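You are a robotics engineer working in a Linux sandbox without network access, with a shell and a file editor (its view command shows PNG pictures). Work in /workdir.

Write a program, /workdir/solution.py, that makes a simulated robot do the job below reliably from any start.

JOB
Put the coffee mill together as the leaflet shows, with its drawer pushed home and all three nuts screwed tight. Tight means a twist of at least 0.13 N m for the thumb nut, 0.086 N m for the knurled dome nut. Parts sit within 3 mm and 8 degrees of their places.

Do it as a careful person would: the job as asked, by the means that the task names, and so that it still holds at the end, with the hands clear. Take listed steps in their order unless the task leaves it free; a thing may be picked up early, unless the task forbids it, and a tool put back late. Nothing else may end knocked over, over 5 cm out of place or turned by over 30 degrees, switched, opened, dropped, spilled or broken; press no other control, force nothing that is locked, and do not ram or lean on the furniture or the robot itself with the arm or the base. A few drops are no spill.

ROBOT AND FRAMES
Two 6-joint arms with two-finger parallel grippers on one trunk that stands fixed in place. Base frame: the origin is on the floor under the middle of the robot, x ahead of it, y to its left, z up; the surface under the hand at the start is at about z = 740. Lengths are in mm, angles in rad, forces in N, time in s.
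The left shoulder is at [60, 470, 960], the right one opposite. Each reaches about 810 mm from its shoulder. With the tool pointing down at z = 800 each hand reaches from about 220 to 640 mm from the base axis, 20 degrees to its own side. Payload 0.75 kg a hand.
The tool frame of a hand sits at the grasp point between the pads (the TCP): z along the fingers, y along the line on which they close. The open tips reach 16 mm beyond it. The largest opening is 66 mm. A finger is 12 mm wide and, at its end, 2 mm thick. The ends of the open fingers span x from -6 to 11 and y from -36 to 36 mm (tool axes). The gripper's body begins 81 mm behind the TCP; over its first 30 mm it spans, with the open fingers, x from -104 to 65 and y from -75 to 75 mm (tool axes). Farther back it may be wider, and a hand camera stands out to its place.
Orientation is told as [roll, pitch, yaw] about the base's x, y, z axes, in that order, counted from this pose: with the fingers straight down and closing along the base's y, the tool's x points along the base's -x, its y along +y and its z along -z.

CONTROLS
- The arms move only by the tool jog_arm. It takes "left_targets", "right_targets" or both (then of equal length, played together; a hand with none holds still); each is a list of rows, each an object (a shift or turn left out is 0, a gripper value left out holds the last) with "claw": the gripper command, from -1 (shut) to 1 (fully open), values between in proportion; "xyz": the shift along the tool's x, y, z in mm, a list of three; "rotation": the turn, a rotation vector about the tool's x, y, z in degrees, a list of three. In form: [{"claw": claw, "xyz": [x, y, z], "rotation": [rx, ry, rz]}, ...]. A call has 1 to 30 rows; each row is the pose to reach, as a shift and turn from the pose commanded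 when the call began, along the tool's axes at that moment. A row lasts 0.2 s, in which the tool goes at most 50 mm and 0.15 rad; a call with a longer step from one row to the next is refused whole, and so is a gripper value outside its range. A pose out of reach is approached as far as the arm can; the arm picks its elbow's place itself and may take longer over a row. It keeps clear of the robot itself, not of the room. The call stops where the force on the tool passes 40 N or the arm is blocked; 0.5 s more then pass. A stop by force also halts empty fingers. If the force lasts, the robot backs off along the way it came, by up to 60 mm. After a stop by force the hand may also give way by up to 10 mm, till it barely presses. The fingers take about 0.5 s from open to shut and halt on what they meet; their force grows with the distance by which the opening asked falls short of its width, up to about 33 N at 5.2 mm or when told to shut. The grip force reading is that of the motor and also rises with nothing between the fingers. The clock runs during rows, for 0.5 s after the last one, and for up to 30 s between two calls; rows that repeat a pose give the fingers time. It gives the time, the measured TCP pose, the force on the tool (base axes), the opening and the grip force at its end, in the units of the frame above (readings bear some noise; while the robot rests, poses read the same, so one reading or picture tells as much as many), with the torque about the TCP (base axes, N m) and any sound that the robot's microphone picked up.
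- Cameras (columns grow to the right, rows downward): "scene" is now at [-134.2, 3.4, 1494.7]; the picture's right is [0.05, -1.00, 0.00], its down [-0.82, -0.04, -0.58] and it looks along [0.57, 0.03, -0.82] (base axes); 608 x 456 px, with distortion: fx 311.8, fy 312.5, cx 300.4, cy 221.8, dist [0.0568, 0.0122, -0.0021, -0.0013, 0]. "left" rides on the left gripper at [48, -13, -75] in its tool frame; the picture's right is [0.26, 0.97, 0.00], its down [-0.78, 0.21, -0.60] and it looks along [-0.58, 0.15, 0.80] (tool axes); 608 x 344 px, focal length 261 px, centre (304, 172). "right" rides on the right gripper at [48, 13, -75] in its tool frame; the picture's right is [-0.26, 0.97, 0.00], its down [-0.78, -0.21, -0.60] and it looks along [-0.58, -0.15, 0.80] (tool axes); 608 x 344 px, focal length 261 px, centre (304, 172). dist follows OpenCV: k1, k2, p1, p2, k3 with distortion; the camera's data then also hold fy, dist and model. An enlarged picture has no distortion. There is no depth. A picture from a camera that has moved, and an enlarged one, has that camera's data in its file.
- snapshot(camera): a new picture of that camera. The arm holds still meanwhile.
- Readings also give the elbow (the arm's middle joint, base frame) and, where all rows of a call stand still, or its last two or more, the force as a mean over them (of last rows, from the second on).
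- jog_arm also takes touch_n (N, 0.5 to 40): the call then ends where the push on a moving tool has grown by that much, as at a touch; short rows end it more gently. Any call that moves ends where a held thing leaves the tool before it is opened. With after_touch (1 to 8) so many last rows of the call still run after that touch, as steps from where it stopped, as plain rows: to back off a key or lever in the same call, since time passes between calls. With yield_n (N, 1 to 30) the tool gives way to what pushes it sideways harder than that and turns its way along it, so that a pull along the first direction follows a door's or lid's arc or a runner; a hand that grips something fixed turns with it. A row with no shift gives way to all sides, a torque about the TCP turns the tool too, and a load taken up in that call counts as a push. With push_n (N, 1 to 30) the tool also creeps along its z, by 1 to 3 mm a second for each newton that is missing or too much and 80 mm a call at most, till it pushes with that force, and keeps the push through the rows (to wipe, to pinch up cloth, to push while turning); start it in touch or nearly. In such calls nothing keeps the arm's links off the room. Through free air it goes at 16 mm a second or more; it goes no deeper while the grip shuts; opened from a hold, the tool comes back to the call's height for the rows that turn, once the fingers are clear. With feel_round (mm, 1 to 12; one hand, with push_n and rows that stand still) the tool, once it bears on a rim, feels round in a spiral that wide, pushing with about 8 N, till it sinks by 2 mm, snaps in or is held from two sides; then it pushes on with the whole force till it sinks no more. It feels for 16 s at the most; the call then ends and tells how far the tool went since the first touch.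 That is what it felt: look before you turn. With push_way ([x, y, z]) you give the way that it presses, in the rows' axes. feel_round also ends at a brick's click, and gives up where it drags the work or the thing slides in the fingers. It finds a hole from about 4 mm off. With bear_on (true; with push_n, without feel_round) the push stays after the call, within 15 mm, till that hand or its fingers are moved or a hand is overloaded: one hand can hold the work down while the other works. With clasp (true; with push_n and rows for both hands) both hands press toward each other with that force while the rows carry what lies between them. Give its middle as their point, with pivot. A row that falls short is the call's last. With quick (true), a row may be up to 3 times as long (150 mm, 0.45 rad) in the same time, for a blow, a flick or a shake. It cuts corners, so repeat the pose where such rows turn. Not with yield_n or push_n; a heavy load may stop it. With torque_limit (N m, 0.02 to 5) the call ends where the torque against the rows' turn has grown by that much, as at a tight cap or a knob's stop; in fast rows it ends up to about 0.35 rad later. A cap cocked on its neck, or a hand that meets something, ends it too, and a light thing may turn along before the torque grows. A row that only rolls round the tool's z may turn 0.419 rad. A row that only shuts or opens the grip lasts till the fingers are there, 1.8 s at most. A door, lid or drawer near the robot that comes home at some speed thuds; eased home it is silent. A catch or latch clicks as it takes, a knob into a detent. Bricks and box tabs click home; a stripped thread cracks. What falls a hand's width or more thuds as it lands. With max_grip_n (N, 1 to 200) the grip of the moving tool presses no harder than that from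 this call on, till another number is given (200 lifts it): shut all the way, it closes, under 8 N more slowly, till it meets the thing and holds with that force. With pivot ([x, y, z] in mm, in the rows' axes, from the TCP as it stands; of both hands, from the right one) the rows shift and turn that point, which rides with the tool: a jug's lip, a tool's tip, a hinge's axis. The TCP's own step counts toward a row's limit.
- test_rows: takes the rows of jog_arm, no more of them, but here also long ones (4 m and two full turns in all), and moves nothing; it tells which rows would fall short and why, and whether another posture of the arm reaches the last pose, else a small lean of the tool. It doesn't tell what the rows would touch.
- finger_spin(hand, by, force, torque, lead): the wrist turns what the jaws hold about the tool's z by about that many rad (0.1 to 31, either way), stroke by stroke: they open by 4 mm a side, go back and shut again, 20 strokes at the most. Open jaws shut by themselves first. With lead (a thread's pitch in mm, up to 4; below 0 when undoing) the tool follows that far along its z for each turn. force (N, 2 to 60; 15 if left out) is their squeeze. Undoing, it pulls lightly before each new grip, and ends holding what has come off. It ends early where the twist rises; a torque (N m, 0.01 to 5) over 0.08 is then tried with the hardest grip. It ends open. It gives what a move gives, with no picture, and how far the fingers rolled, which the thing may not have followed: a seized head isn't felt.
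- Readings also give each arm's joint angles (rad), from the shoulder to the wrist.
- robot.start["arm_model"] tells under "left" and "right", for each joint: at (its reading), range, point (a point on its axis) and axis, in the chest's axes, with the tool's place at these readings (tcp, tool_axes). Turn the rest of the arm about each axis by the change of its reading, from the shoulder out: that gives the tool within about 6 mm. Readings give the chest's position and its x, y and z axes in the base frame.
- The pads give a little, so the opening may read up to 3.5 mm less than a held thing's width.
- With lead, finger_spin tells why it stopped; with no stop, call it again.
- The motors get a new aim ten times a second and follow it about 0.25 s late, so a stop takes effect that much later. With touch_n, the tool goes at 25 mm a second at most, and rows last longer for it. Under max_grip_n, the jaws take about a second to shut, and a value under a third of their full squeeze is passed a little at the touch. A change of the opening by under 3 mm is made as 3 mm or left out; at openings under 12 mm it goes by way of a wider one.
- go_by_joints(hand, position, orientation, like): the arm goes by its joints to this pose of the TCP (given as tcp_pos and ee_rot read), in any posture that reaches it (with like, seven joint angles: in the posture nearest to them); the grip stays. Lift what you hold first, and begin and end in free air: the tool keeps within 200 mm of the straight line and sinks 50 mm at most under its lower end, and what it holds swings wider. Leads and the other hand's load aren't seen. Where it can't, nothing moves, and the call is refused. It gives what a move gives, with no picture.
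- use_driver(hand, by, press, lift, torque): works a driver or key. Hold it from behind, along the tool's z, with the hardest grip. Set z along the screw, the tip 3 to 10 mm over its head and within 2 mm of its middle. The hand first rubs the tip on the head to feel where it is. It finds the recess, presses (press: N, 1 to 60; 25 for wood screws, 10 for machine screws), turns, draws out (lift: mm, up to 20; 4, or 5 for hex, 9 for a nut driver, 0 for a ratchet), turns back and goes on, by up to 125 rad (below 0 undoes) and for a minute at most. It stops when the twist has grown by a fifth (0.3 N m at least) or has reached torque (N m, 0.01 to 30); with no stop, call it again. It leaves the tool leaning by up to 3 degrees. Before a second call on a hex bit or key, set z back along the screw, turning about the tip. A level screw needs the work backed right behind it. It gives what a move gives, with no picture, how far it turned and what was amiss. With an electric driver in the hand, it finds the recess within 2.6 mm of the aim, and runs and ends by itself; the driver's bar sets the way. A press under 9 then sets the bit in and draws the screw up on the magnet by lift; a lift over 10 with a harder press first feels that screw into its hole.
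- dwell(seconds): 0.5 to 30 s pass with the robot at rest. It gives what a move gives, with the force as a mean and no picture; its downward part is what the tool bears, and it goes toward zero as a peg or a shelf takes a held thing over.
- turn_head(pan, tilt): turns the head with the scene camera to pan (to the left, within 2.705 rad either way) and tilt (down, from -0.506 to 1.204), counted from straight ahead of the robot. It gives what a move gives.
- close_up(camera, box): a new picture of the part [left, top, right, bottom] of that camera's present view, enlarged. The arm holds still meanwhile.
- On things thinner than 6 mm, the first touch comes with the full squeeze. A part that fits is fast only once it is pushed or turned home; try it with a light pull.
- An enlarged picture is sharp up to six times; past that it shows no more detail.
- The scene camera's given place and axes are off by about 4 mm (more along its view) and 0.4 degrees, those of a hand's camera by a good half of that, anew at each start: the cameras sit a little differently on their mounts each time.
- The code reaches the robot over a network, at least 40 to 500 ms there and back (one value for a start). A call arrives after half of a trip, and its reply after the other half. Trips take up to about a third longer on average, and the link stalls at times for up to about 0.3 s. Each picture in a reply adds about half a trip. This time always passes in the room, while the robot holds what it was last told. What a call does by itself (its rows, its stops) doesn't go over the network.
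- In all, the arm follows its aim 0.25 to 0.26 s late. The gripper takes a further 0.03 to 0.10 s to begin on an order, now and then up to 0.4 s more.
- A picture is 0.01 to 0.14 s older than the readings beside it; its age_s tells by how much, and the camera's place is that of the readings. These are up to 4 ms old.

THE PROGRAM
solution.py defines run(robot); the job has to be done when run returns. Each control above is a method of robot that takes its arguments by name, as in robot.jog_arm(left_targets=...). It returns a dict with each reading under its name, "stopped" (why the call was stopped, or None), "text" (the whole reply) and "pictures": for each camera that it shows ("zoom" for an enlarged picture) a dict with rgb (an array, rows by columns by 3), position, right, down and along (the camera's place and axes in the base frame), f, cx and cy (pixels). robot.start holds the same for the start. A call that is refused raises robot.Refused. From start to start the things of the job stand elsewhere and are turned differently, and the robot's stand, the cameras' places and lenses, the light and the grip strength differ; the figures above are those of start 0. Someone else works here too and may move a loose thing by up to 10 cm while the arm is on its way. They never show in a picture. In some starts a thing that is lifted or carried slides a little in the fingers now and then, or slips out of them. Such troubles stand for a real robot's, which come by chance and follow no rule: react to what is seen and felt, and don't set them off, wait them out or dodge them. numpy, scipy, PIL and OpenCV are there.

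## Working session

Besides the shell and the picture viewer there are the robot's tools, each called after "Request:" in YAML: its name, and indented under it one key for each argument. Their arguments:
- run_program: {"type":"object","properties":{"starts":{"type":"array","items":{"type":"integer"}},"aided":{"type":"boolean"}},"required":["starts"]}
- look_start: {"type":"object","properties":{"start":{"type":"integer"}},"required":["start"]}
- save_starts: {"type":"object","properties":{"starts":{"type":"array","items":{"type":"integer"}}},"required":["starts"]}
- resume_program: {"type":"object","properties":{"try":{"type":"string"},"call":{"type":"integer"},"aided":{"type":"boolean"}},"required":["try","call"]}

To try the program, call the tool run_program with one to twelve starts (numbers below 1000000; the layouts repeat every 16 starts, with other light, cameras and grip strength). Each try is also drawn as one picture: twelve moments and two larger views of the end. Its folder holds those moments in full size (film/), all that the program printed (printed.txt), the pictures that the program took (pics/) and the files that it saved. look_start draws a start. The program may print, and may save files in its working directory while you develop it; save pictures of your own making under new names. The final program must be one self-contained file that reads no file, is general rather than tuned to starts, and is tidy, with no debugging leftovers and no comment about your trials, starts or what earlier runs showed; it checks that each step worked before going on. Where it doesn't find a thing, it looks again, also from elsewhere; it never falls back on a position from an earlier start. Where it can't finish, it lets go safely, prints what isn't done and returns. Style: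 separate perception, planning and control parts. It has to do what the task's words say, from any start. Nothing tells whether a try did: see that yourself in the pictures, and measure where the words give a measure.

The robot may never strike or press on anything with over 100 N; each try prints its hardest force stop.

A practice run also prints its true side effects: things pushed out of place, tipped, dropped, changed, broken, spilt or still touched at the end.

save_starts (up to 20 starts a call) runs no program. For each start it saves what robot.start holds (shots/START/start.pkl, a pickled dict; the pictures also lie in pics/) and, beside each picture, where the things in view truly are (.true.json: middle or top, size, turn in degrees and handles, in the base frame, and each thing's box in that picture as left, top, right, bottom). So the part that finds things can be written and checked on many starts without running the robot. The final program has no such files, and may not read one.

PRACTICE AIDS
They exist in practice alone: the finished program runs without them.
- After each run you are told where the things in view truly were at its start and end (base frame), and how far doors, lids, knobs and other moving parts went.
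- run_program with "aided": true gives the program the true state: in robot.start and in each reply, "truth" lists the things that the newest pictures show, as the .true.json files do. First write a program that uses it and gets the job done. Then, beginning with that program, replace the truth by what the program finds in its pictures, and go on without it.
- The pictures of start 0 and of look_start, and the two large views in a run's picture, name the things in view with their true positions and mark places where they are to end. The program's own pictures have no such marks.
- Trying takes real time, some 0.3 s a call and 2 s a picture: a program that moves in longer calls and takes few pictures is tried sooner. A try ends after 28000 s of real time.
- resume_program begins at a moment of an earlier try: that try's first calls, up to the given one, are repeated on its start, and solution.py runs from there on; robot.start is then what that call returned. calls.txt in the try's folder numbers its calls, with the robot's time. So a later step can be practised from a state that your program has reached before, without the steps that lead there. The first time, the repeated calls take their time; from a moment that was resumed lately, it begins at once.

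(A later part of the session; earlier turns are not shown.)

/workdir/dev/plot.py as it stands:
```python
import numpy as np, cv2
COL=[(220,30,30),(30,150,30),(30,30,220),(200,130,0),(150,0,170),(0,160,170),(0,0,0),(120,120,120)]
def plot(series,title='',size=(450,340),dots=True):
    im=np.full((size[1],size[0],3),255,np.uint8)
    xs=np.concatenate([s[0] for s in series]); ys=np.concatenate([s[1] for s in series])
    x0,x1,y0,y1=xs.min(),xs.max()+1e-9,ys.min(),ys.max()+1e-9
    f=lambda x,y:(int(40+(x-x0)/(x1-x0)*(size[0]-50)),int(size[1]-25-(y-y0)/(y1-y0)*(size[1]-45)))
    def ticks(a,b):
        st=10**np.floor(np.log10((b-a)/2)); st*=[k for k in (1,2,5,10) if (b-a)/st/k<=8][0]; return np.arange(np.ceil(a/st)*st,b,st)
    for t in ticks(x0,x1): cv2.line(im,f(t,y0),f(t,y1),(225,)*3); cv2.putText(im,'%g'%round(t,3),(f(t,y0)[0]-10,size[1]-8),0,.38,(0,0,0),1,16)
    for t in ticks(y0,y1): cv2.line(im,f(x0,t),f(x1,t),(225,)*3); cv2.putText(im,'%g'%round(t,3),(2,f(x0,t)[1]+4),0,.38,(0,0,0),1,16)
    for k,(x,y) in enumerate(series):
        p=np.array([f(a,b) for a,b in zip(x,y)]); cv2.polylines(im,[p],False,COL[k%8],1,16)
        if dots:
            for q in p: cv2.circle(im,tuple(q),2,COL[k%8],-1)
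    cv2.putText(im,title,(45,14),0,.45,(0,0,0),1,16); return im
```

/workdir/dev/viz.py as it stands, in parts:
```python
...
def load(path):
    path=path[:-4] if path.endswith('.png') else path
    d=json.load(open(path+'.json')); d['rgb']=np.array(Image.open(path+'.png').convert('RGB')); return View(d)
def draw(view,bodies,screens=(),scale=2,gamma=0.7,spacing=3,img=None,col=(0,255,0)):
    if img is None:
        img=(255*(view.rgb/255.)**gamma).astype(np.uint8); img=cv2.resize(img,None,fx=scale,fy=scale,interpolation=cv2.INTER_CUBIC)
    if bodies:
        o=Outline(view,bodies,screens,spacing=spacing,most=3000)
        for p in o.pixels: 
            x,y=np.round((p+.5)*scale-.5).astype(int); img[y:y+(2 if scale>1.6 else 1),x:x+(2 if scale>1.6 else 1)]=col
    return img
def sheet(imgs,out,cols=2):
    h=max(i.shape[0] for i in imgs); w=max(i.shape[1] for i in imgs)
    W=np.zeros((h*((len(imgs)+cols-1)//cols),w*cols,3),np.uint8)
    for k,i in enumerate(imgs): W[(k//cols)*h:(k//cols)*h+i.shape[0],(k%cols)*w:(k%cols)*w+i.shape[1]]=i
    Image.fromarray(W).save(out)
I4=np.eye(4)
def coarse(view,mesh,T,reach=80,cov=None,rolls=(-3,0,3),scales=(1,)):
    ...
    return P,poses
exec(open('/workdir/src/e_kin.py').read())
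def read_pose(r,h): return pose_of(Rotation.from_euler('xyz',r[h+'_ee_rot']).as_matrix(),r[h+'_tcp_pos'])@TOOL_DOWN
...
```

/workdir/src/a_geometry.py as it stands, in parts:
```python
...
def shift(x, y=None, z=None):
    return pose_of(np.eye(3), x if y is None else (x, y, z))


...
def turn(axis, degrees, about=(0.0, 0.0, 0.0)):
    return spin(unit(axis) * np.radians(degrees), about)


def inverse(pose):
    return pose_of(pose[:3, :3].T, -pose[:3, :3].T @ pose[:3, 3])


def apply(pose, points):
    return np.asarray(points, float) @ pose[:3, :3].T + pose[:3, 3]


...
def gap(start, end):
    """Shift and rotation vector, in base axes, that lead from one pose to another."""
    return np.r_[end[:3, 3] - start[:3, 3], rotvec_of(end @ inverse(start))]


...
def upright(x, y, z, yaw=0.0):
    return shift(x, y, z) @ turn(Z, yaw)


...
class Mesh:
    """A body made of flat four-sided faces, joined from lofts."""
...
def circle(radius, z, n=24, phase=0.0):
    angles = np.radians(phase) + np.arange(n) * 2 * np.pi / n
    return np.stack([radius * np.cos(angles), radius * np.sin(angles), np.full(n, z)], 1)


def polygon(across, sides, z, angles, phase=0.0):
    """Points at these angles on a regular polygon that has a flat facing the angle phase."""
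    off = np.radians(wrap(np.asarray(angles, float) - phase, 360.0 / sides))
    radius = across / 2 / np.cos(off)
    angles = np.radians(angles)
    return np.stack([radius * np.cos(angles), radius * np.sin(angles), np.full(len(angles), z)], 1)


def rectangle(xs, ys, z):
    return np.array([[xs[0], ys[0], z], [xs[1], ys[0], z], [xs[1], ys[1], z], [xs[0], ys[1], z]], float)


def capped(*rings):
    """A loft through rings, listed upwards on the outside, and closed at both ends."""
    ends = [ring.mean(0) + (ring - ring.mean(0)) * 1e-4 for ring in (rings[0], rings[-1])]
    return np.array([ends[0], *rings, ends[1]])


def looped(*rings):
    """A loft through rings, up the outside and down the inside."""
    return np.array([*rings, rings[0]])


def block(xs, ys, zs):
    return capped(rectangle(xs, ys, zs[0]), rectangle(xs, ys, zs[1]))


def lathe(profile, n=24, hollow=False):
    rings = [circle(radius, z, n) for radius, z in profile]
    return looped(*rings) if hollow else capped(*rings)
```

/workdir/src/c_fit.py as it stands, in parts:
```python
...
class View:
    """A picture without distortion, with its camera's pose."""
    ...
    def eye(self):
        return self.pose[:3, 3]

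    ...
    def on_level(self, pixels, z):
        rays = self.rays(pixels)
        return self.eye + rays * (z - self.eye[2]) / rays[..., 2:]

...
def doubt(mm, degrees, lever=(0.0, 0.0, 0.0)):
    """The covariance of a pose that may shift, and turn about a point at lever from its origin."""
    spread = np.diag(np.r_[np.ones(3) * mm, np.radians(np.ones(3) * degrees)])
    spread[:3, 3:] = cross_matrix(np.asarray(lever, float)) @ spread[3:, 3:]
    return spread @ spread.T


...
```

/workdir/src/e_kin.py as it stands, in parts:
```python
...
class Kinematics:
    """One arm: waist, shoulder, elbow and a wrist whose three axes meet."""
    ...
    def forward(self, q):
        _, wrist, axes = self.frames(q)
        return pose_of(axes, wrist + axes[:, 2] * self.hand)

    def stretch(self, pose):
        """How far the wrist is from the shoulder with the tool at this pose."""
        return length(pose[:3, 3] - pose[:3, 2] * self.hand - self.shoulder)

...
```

View /workdir/pics/a.png

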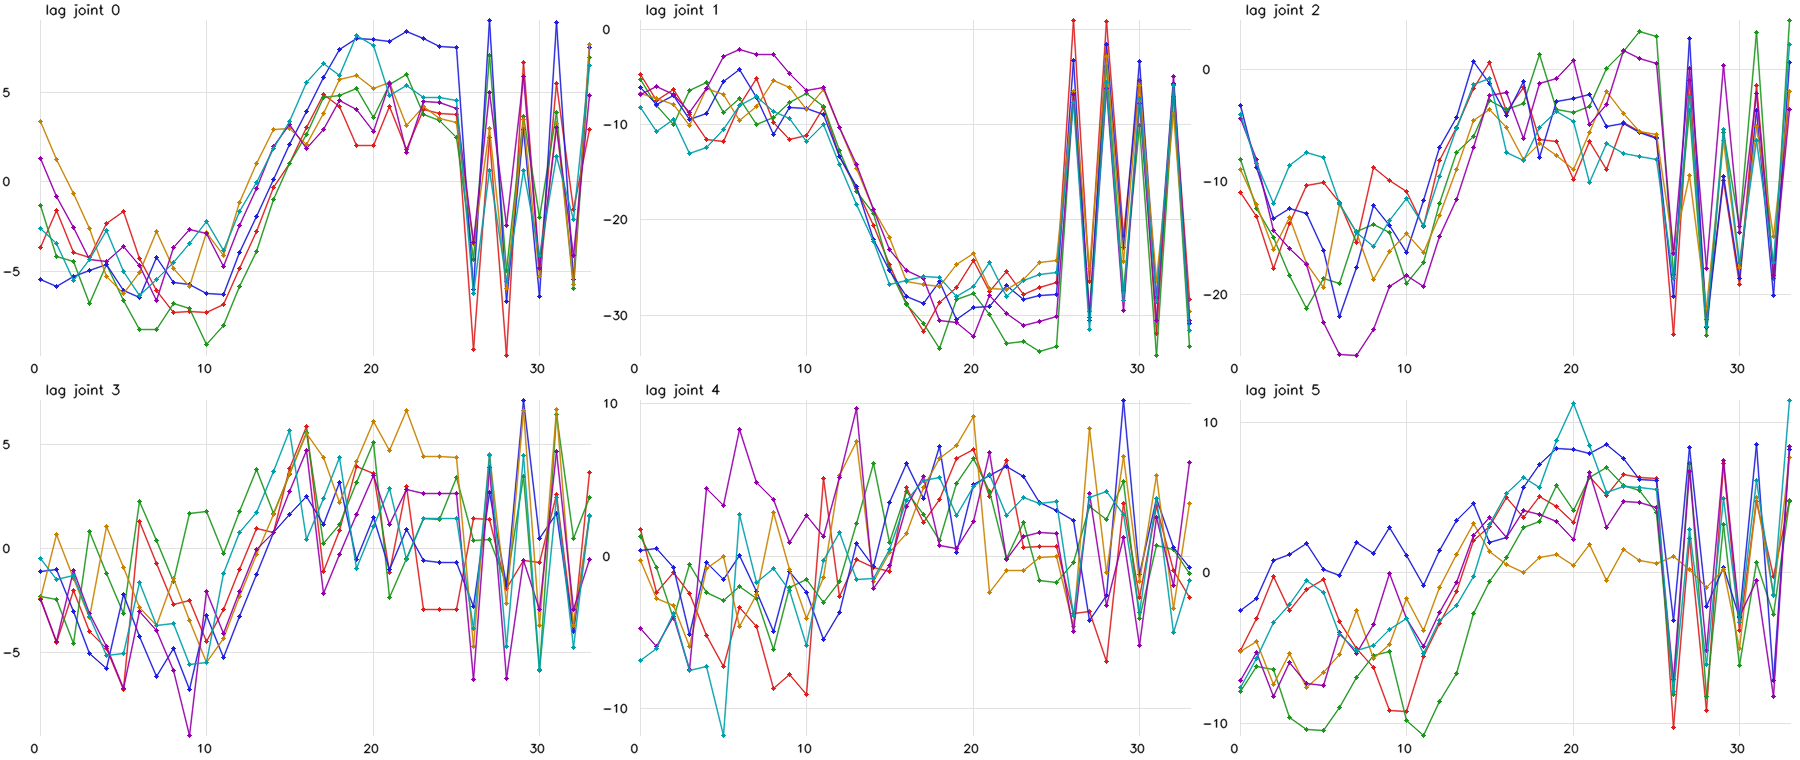

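```bash
cd /workdir
cat > src/b_shapes.py <<'EOF'

# =============================================================================
# Perception: the shapes of the parts, each standing on z = 0 as it does in the mill.
# =============================================================================

TABLE_Z = 740.0
BOARD_Z = 750.0
HERE = np.eye(4)
HEX_CORNERS = np.arange(30.0, 360.0, 60.0)
ROUND = np.arange(0.0, 360.0, 15.0)

LID_Z = 86.0
POCKET_Z = 74.0
STUD_XY = 52.0
STUD_TOP = 102.7


def box_mesh():
    """The drawer's opening faces -y."""
    angles = [30, 45, 90, 135, 150, 210, 225, 270, 315, 330]
    lid = capped(polygon(140, 4, POCKET_Z + 0.6, angles), polygon(140, 4, LID_Z - 0.1, angles),
                 polygon(45.9, 6, LID_Z, angles), polygon(45.9, 6, POCKET_Z + 0.7, angles))
    walls = [block((-60, -29.2), (-60, 60), (9.5, 42.5)), block((29.2, 60), (-60, 60), (9.5, 42.5)),
             block((-29.2, 29.2), (30, 60), (9.5, 42.5)), block((-60, 60), (-60, 60), (42.5, POCKET_Z - 2))]
    stud = lathe([(2.8, LID_Z), (2.8, STUD_TOP - 1), (1.8, STUD_TOP)], 16)
    floor = POCKET_Z + 0.7
    washer = lathe([(16.1, floor), (16.1, floor + 0.1), (6.9, floor + 0.1), (6.9, floor)], hollow=True)
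    bore = lathe([(4.6, floor), (4.6, floor + 0.1), (4.4, floor + 0.1), (4.4, floor)], hollow=True)
    return Mesh(lid, block((-70, 70), (-70, 70), (0, 9.2)), *walls, washer, bore,
                block((-25, 25), (-60.3, -60), (54.2, 66)),
                *(stud + [side * STUD_XY, side * STUD_XY, 0] for side in (1, -1)))


def drawer_mesh():
    """The knob points to -y."""
    outside, inside = ((-28, 28), (-31.6, 57)), ((-24.2, 24.2), (-32.1, 53.2))
    tray = capped(rectangle(*outside, 0), rectangle(*outside, 30.5), rectangle(*inside, 30.5), rectangle(*inside, 3.9))
    knob = lathe([(5, 0), (5, 4.9), (7.9, 4.9), (7.9, 16.1), (5, 19)], 20)
    return Mesh(tray, block((-29, 29), (-38, -31.6), (0.8, 38.2)), apply(shift(0, -38, 19.9) @ turn(X, 90), knob))


def ring_mesh():
    return Mesh(looped(polygon(44, 6, 0, ROUND), polygon(44, 6, 24, ROUND), circle(16, 24), circle(16, 0)))


def spindle_mesh():
    return Mesh(lathe([(3, 0), (4, 1), (4, 10), (12.6, 10), (12.6, 19.5), (7.8, 36), (5, 36), (5, 85)]),
                capped(polygon(7.2, 6, 85, HEX_CORNERS), polygon(7.2, 6, 96.7, HEX_CORNERS)),
                lathe([(2.4, 96.7), (2.4, 106.7), (1.6, 107.5)], 16))


def hopper_mesh():
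    """The ears lie along x, the bridge along y."""
    lofts = [lathe([(33.1, 0), (33.1, 11.9), (31.1, 11.9), (42, 41.8), (38.9, 41.8), (28, 11.9), (28, 0)], 32, True),
             lathe([(11.05, 40.8), (11.05, 51.9), (7.5, 51.9), (5.65, 49.6), (5.65, 40.8)], hollow=True)]
    ear = lathe([(11.05, 0), (11.05, 3.6), (4.7, 3.6), (3.9, 2.8), (3.9, 0)], 20, True) + X * STUD_XY * 2 ** 0.5
    for side in (HERE, turn(Z, 180)):
        for loft in (ear, block((32, 64.5), (-8, 8), (0, 3.1)), block((-5.9, 5.9), (9.5, 41.7), (42.4, 50.2))):
            lofts.append(apply(side, loft))
    return Mesh(*lofts)


def crank_mesh():
    """The hub is on the z axis, the knob towards x."""
    hub = looped(circle(10, 0), circle(10, 12), polygon(7.8, 6, 12, ROUND), polygon(7.8, 6, 0, ROUND))
    knob = lathe([(7.5, 4.5), (11.2, 11), (12.1, 30.1), (8, 36)]) + X * 80
    return Mesh(hub, block((8.4, 85.5), (-5.45, 5.45), (0, 4.5)), knob)


def thumb_nut_mesh():
    return Mesh(lathe([(9.9, 0), (9.9, 16), (4.2, 16), (3.3, 15.1), (3.3, 0)], hollow=True))


def dome_nut_mesh():
    return Mesh(lathe([(11, 0), (11, 13.6), (9.6, 18), (5.7, 21)]))


def finger_lofts(opening, root):
    """Both fingers in the tool frame, from their tips back to z = root."""
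    def section(z):
        back = (16.0 - z) / 50
        inner = opening / 2 + 0.2 + 4.76 * back
        return rectangle((-1.33 - 17.7 * back, 8.67 + 9.8 * back), (inner, inner + 1.4 + 16.4 * back), z)

    finger = capped(section(root), section(16.0))
    return [finger, (finger * [1, -1, 1])[:, ::-1]]


def finger_lines(opening):
    """The fingers' ends with the notches in their faces: lines that are fixed to the hand."""
    def section(z):
        back, inner = (-1.82 - z) / 50, opening / 2 + 0.2 + 4.76 * (16.0 - z) / 50
        return rectangle((2.41 - 17.7 * back, 2.41 + 10.0 * back), (inner - 0.01, inner), z)

    notch = capped(section(-42.0), section(-1.83))
    return Mesh(*finger_lofts(opening, -42.0), notch, (notch * [1, -1, 1])[:, ::-1])


def finger_screen(opening):
    """A little more than all that the fingers hide from the hand's camera."""
    inner = opening / 2
    finger = capped(rectangle((-32, 36), (inner + 4.0, inner + 40), -72),
                    rectangle((-28, 36), (inner + 4.0, inner + 36), -54),
                    rectangle((-21.5, 21), (inner + 4.4, inner + 26), -38),
                    rectangle((-1.8, 9.2), (inner - 0.2, inner + 2.2), 16.5))
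    return Mesh(finger, (finger * [1, -1, 1])[:, ::-1])


BOX, DRAWER, RING, SPINDLE = box_mesh(), drawer_mesh(), ring_mesh(), spindle_mesh()
HOPPER, CRANK, THUMB_NUT, DOME_NUT = hopper_mesh(), crank_mesh(), thumb_nut_mesh(), dome_nut_mesh()
CUP = Mesh(lathe([(16, 0), (16, 14), (12.7, 14), (12.7, 0)], hollow=True))
EOF
echo "exec(open('/workdir/src/b_shapes.py').read())" >> dev/viz.py
cat > dev/an4.py <<'EOF'
exec(open('/workdir/dev/viz.py').read())
start,log=pickle.load(open('/workdir/runs/006_start0/log.pkl','rb'))
B=upright(440,120,740,-164); v=View(start['pictures']['left']); T=read_pose(start,'left'); v.pose=inverse(T)@v.pose
f=coarse(v,finger_lines(65.9),I4,reach=14,cov=doubt(2.5,.2,v.eye),rolls=(0,)); mount=inverse(f.pose)@v.pose; print(gap(v.pose,mount),f.score)
ims=[]
for n,(name,k,r,last) in enumerate(log):
    if name=='snapshot' and n>20:
        v=View(r['pictures']['left']); T=read_pose(last,'left'); v.pose=T@mount; v.screens=[(finger_screen(66),T)]
        t=time.time(); f=coarse(v,BOX,B,reach=40); true=B@inverse(f.pose)@T
        print(n,'%.2f'%f.score,f.count,'read',T[:3,3],'true-read',gap(T,true)*[1,1,1,57.3,57.3,57.3], np.diag(f.covariance)**.5*[1,1,1,57.3,57.3,57.3] if n<30 else '')
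        ims.append(draw(v,[(BOX,f.pose)],scale=1.5))
sheet(ims[:1],'/workdir/pics/a.png')
EOF
python3 dev/an4.py
```

```text
[-1.44 -1.9   2.7   0.    0.01 -0.  ] 0.5175530121051376
22 0.67 358 read [407.3 125.1 891.5] true-read [-0.1  -2.44  0.19  1.   -1.92 -3.07] [0.3  0.37 0.2  0.3  0.2  0.14]
53 0.67 383 read [406.8 121.1 888.6] true-read [-0.78 -2.05 -0.26  0.9  -2.01 -3.14] 
55 0.68 332 read [411.1 121.1 888.3] true-read [-0.15 -1.91 -0.14  0.83 -1.99 -3.2 ] 
57 0.66 414 read [407.1 122.5 881.9] true-read [-1.02 -1.93 -0.55  0.8  -1.96 -3.23] 
59 0.66 450 read [402.7 129.7 881.8] true-read [ 0.47 -1.11 -0.5   0.68 -1.74 -3.48] 
61 0.65 407 read [404.7 124.  889.9] true-read [-0.49 -2.23 -0.55  0.91 -2.04 -3.15] 
63 0.64 420 read [407.2 120.6 874.7] true-read [-0.49 -1.84 -0.48  0.79 -1.9  -3.34] 
65 0.67 472 read [403.1 124.2 878. ] true-read [ 0.31 -1.23  0.    0.71 -1.73 -3.43] 
67 0.63 383 read [404.8 122.8 889.8] true-read [-0.09 -1.94  0.14  0.96 -1.87 -3.19] 
69 0.64 433 read [405.1 118.2 885.3] true-read [ 0.   -1.26 -0.93  0.65 -1.87 -3.38] 
71 0.68 492 read [403.2 119.8 888.7] true-read [-0.94 -2.2  -0.38  0.91 -2.1  -3.05] 
73 0.64 424 read [407.  121.6 881.2] true-read [-0.65 -1.71 -0.8   0.72 -2.07 -3.5 ] 
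75 0.66 422 read [405.7 120.9 880.5] true-read [-1.61 -1.43 -0.03  1.09 -1.8  -3.1 ] 
77 0.66 446 read [405.2 121.9 880.8] true-read [ 0.37 -1.16 -0.29  0.65 -1.76 -3.68] 
```

View /workdir/pics/a.png

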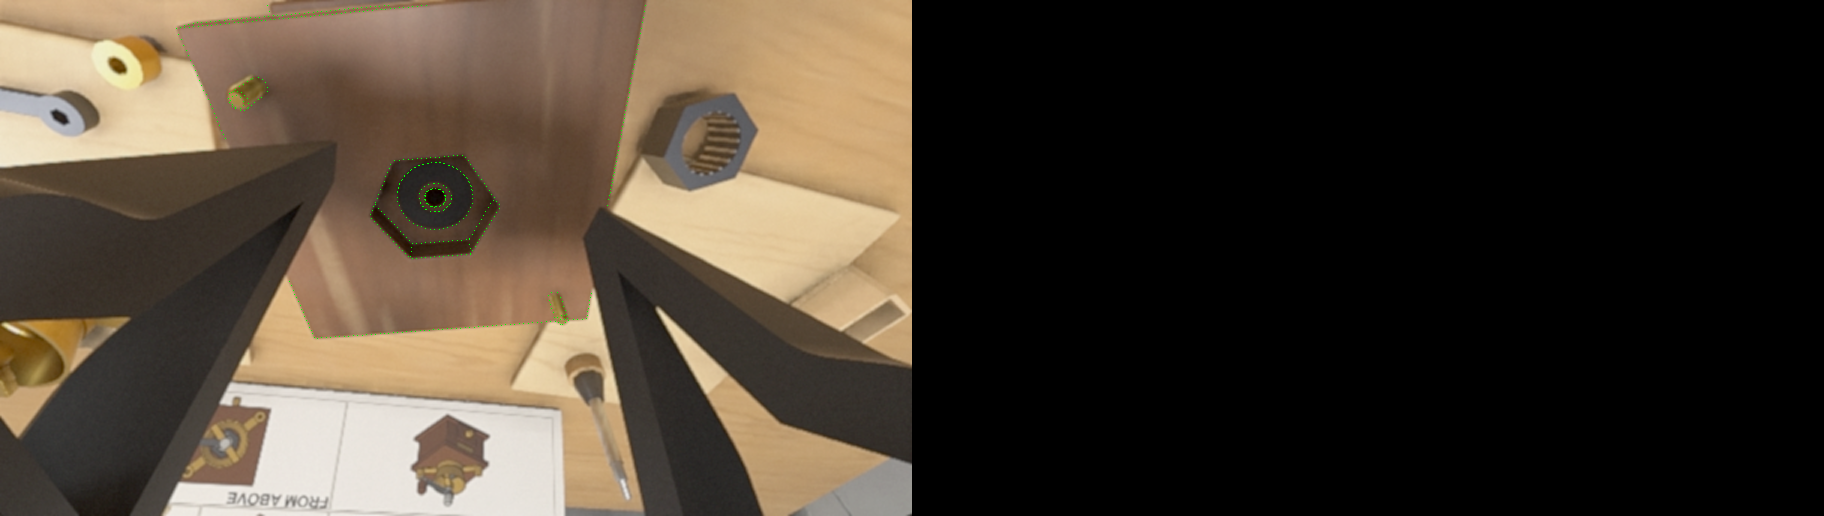

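```bash
cd /workdir && python3 - <<'EOF'
s=open('src/e_kin.py').read()
s=s.replace('''    def stretch(self''','''    def jacobian(self, q):
        """The tool's step, as gap() gives it, per rad of each joint."""
        here = self.forward(q)
        return np.array([gap(here, self.forward(q + step)) for step in np.eye(6) * 1e-4]).T / 1e-4

    def stretch(self''')
open('src/e_kin.py','w').write(s)
EOF
cat > dev/an3.py <<'EOF'
exec(open('/workdir/dev/viz.py').read()); from plot import plot
D=[np.load(f'/workdir/runs/007_start{i}/out.npy') for i in range(3)]
S=[]
for i,d in enumerate(D):
    st=pickle.load(open(f'/workdir/shots/{i}/start.pkl','rb'))
    for k,h in enumerate(('left','right')):
        K=Kinematics(st['arm_model'][h],np.array(st['chest position']))
        tau=np.array([K.jacobian(r[6:12]/1000).T@np.r_[r[12:15]/1000,r[15:18]] for r in d[:,k]])
        S.append((d[:,k,:6]-d[:,k,6:12],tau))
ims=[plot([(l[:,j],-t[:,j]) for l,t in S],f'-tau vs lag joint {j}',(500,320)) for j in range(6)]
sheet(ims,'/workdir/pics/a.png',3)
EOF
cd dev && python3 an3.py; python3 - <<'EOF'
exec(open('/workdir/dev/viz.py').read())
v=load('/workdir/runs/006_start0/pics/011_left')
print(v.on_level(np.array([[10,12],[140,98],[215,140],[400,262]]),740), v.on_level(np.array([[187,197],[425,338]]),833))
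for s in (0,1,5,11):
    st=pickle.load(open(f'/workdir/shots/{s}/start.pkl','rb')); print(st['pictures']['scene']['position'],st['pictures']['scene']['f'],st['head pan, tilt'],st['chest position'])
EOF
```

```text
[[ 147.29  366.05  740.  ]
 [ 155.24  243.55  740.  ]
 [ 170.6   154.96  740.  ]
 [ 199.13 -210.49  740.  ]] [[ 162.76  149.    833.  ]
 [ 171.97 -280.24  833.  ]]
[-134.2    3.4 1494.7] 311.8 [0.047, 0.958] [-0.0, -0.0, 959.9]
[-121.7   10.3 1515.4] 252.3 [0.12, 0.7] [-0.2, 0.1, 960.0]
[-121.5   -0.5 1514.6] 230.8 [-0.005, 0.709] [-0.0, 0.0, 959.9]
[-123.8  -15.  1512.5] 265.7 [-0.178, 0.733] [0.1, 0.0, 960.2]
```

View /workdir/pics/a.png

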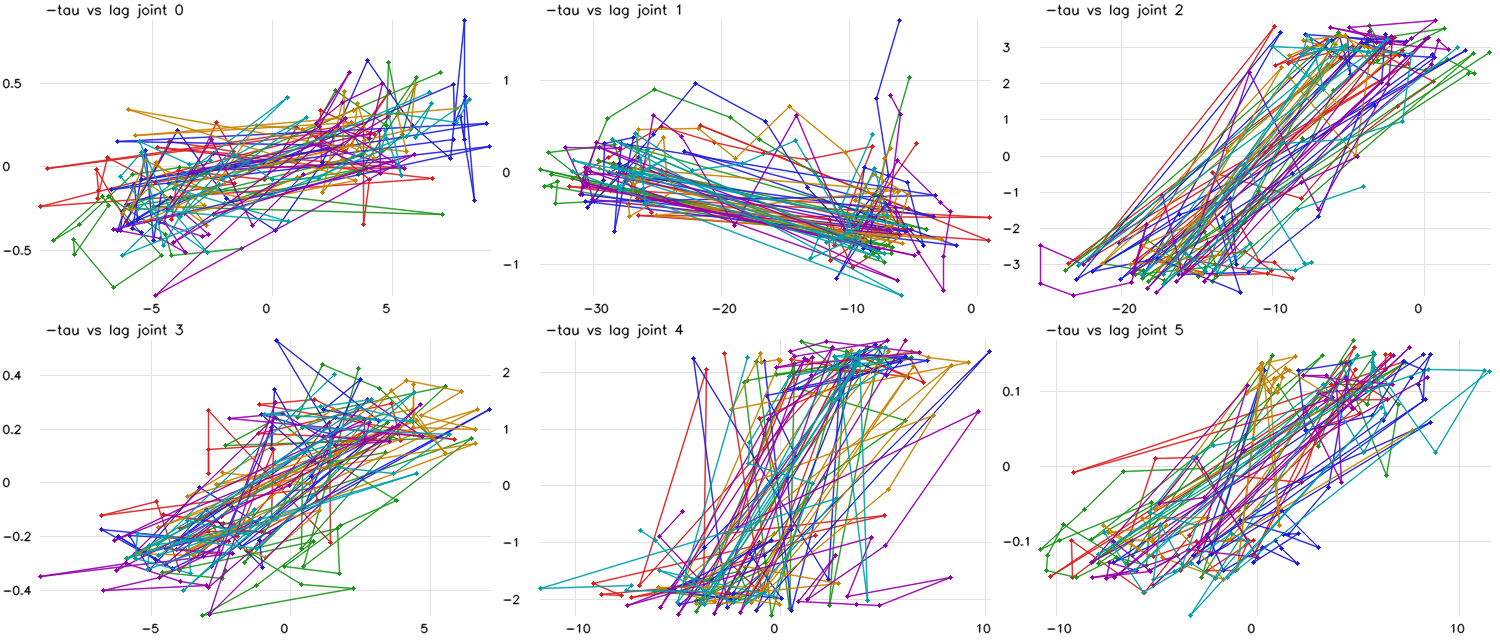

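```bash
cd /workdir && ls -la . src dev runs && wc -l src/*.py dev/*.py
```

```text
.:
total 44
drwxr-xr-x  8 agent agent 4096 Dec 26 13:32 .
drwxr-xr-x 22 root  root  4096 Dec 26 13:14 ..
drwxr-xr-x  3 agent agent 4096 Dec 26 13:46 dev
-rw-r--r--  1 agent agent  637 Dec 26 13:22 mont.py
drwxr-xr-x  2 agent agent 4096 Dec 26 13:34 pics
drwxr-xr-x 10 agent agent 4096 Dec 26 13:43 runs
drwxr-xr-x 18 agent agent 4096 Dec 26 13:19 shots
-rw-r--r--  1 agent agent 1236 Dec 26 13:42 solution.py
drwxr-xr-x  2 agent agent 4096 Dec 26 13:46 src
drwxr-xr-x  3 agent agent 4096 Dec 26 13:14 start0

dev:
total 64
drwxr-xr-x 3 agent agent 4096 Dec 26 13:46 .
drwxr-xr-x 8 agent agent 4096 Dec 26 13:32 ..
drwxr-xr-x 2 agent agent 4096 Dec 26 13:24 __pycache__
-rw-r--r-- 1 agent agent  869 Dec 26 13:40 an1.py
-rw-r--r-- 1 agent agent  983 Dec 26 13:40 an2.py
-rw-r--r-- 1 agent agent  617 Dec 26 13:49 an3.py
-rw-r--r-- 1 agent agent  899 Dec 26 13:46 an4.py
-rw-r--r-- 1 agent agent 2703 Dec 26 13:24 base.py
-rw-r--r-- 1 agent agent 1971 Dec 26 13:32 fitbox.py
-rw-r--r-- 1 agent agent 1729 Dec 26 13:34 fitdrawer.py
-rw-r--r-- 1 agent agent 2063 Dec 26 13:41 fitfinger.py
-rw-r--r-- 1 agent agent 4514 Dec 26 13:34 fitparts.py
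-rw-r--r-- 1 agent agent 1178 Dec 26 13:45 plot.py
-rw-r--r-- 1 agent agent 5783 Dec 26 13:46 viz.py

runs:
total 40
drwxr-xr-x 10 agent agent 4096 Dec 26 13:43 .
drwxr-xr-x  8 agent agent 4096 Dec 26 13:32 ..
drwxr-xr-x  3 agent agent 4096 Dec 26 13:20 002_start1
drwxr-xr-x  4 agent agent 4096 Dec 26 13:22 003_start0
drwxr-xr-x  4 agent agent 4096 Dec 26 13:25 004_start6
drwxr-xr-x  4 agent agent 4096 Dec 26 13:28 005_start6
drwxr-xr-x  4 agent agent 4096 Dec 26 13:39 006_start0
drwxr-xr-x  4 agent agent 4096 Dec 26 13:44 007_start0
drwxr-xr-x  4 agent agent 4096 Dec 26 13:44 007_start1
drwxr-xr-x  4 agent agent 4096 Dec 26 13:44 007_start2

src:
total 40
drwxr-xr-x 2 agent agent  4096 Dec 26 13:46 .
drwxr-xr-x 8 agent agent  4096 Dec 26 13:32 ..
-rw-r--r-- 1 agent agent  6928 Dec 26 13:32 a_geometry.py
-rw-r--r-- 1 agent agent  5138 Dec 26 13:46 b_shapes.py
-rw-r--r-- 1 agent agent 10197 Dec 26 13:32 c_fit.py
-rw-r--r-- 1 agent agent  2905 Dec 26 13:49 e_kin.py
  191 src/a_geometry.py
  111 src/b_shapes.py
  195 src/c_fit.py
   53 src/e_kin.py
   16 dev/an1.py
   17 dev/an2.py
   11 dev/an3.py
   12 dev/an4.py
   47 dev/base.py
   27 dev/fitbox.py
   23 dev/fitdrawer.py
   35 dev/fitfinger.py
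   65 dev/fitparts.py
   16 dev/plot.py
   88 dev/viz.py
  907 total
```

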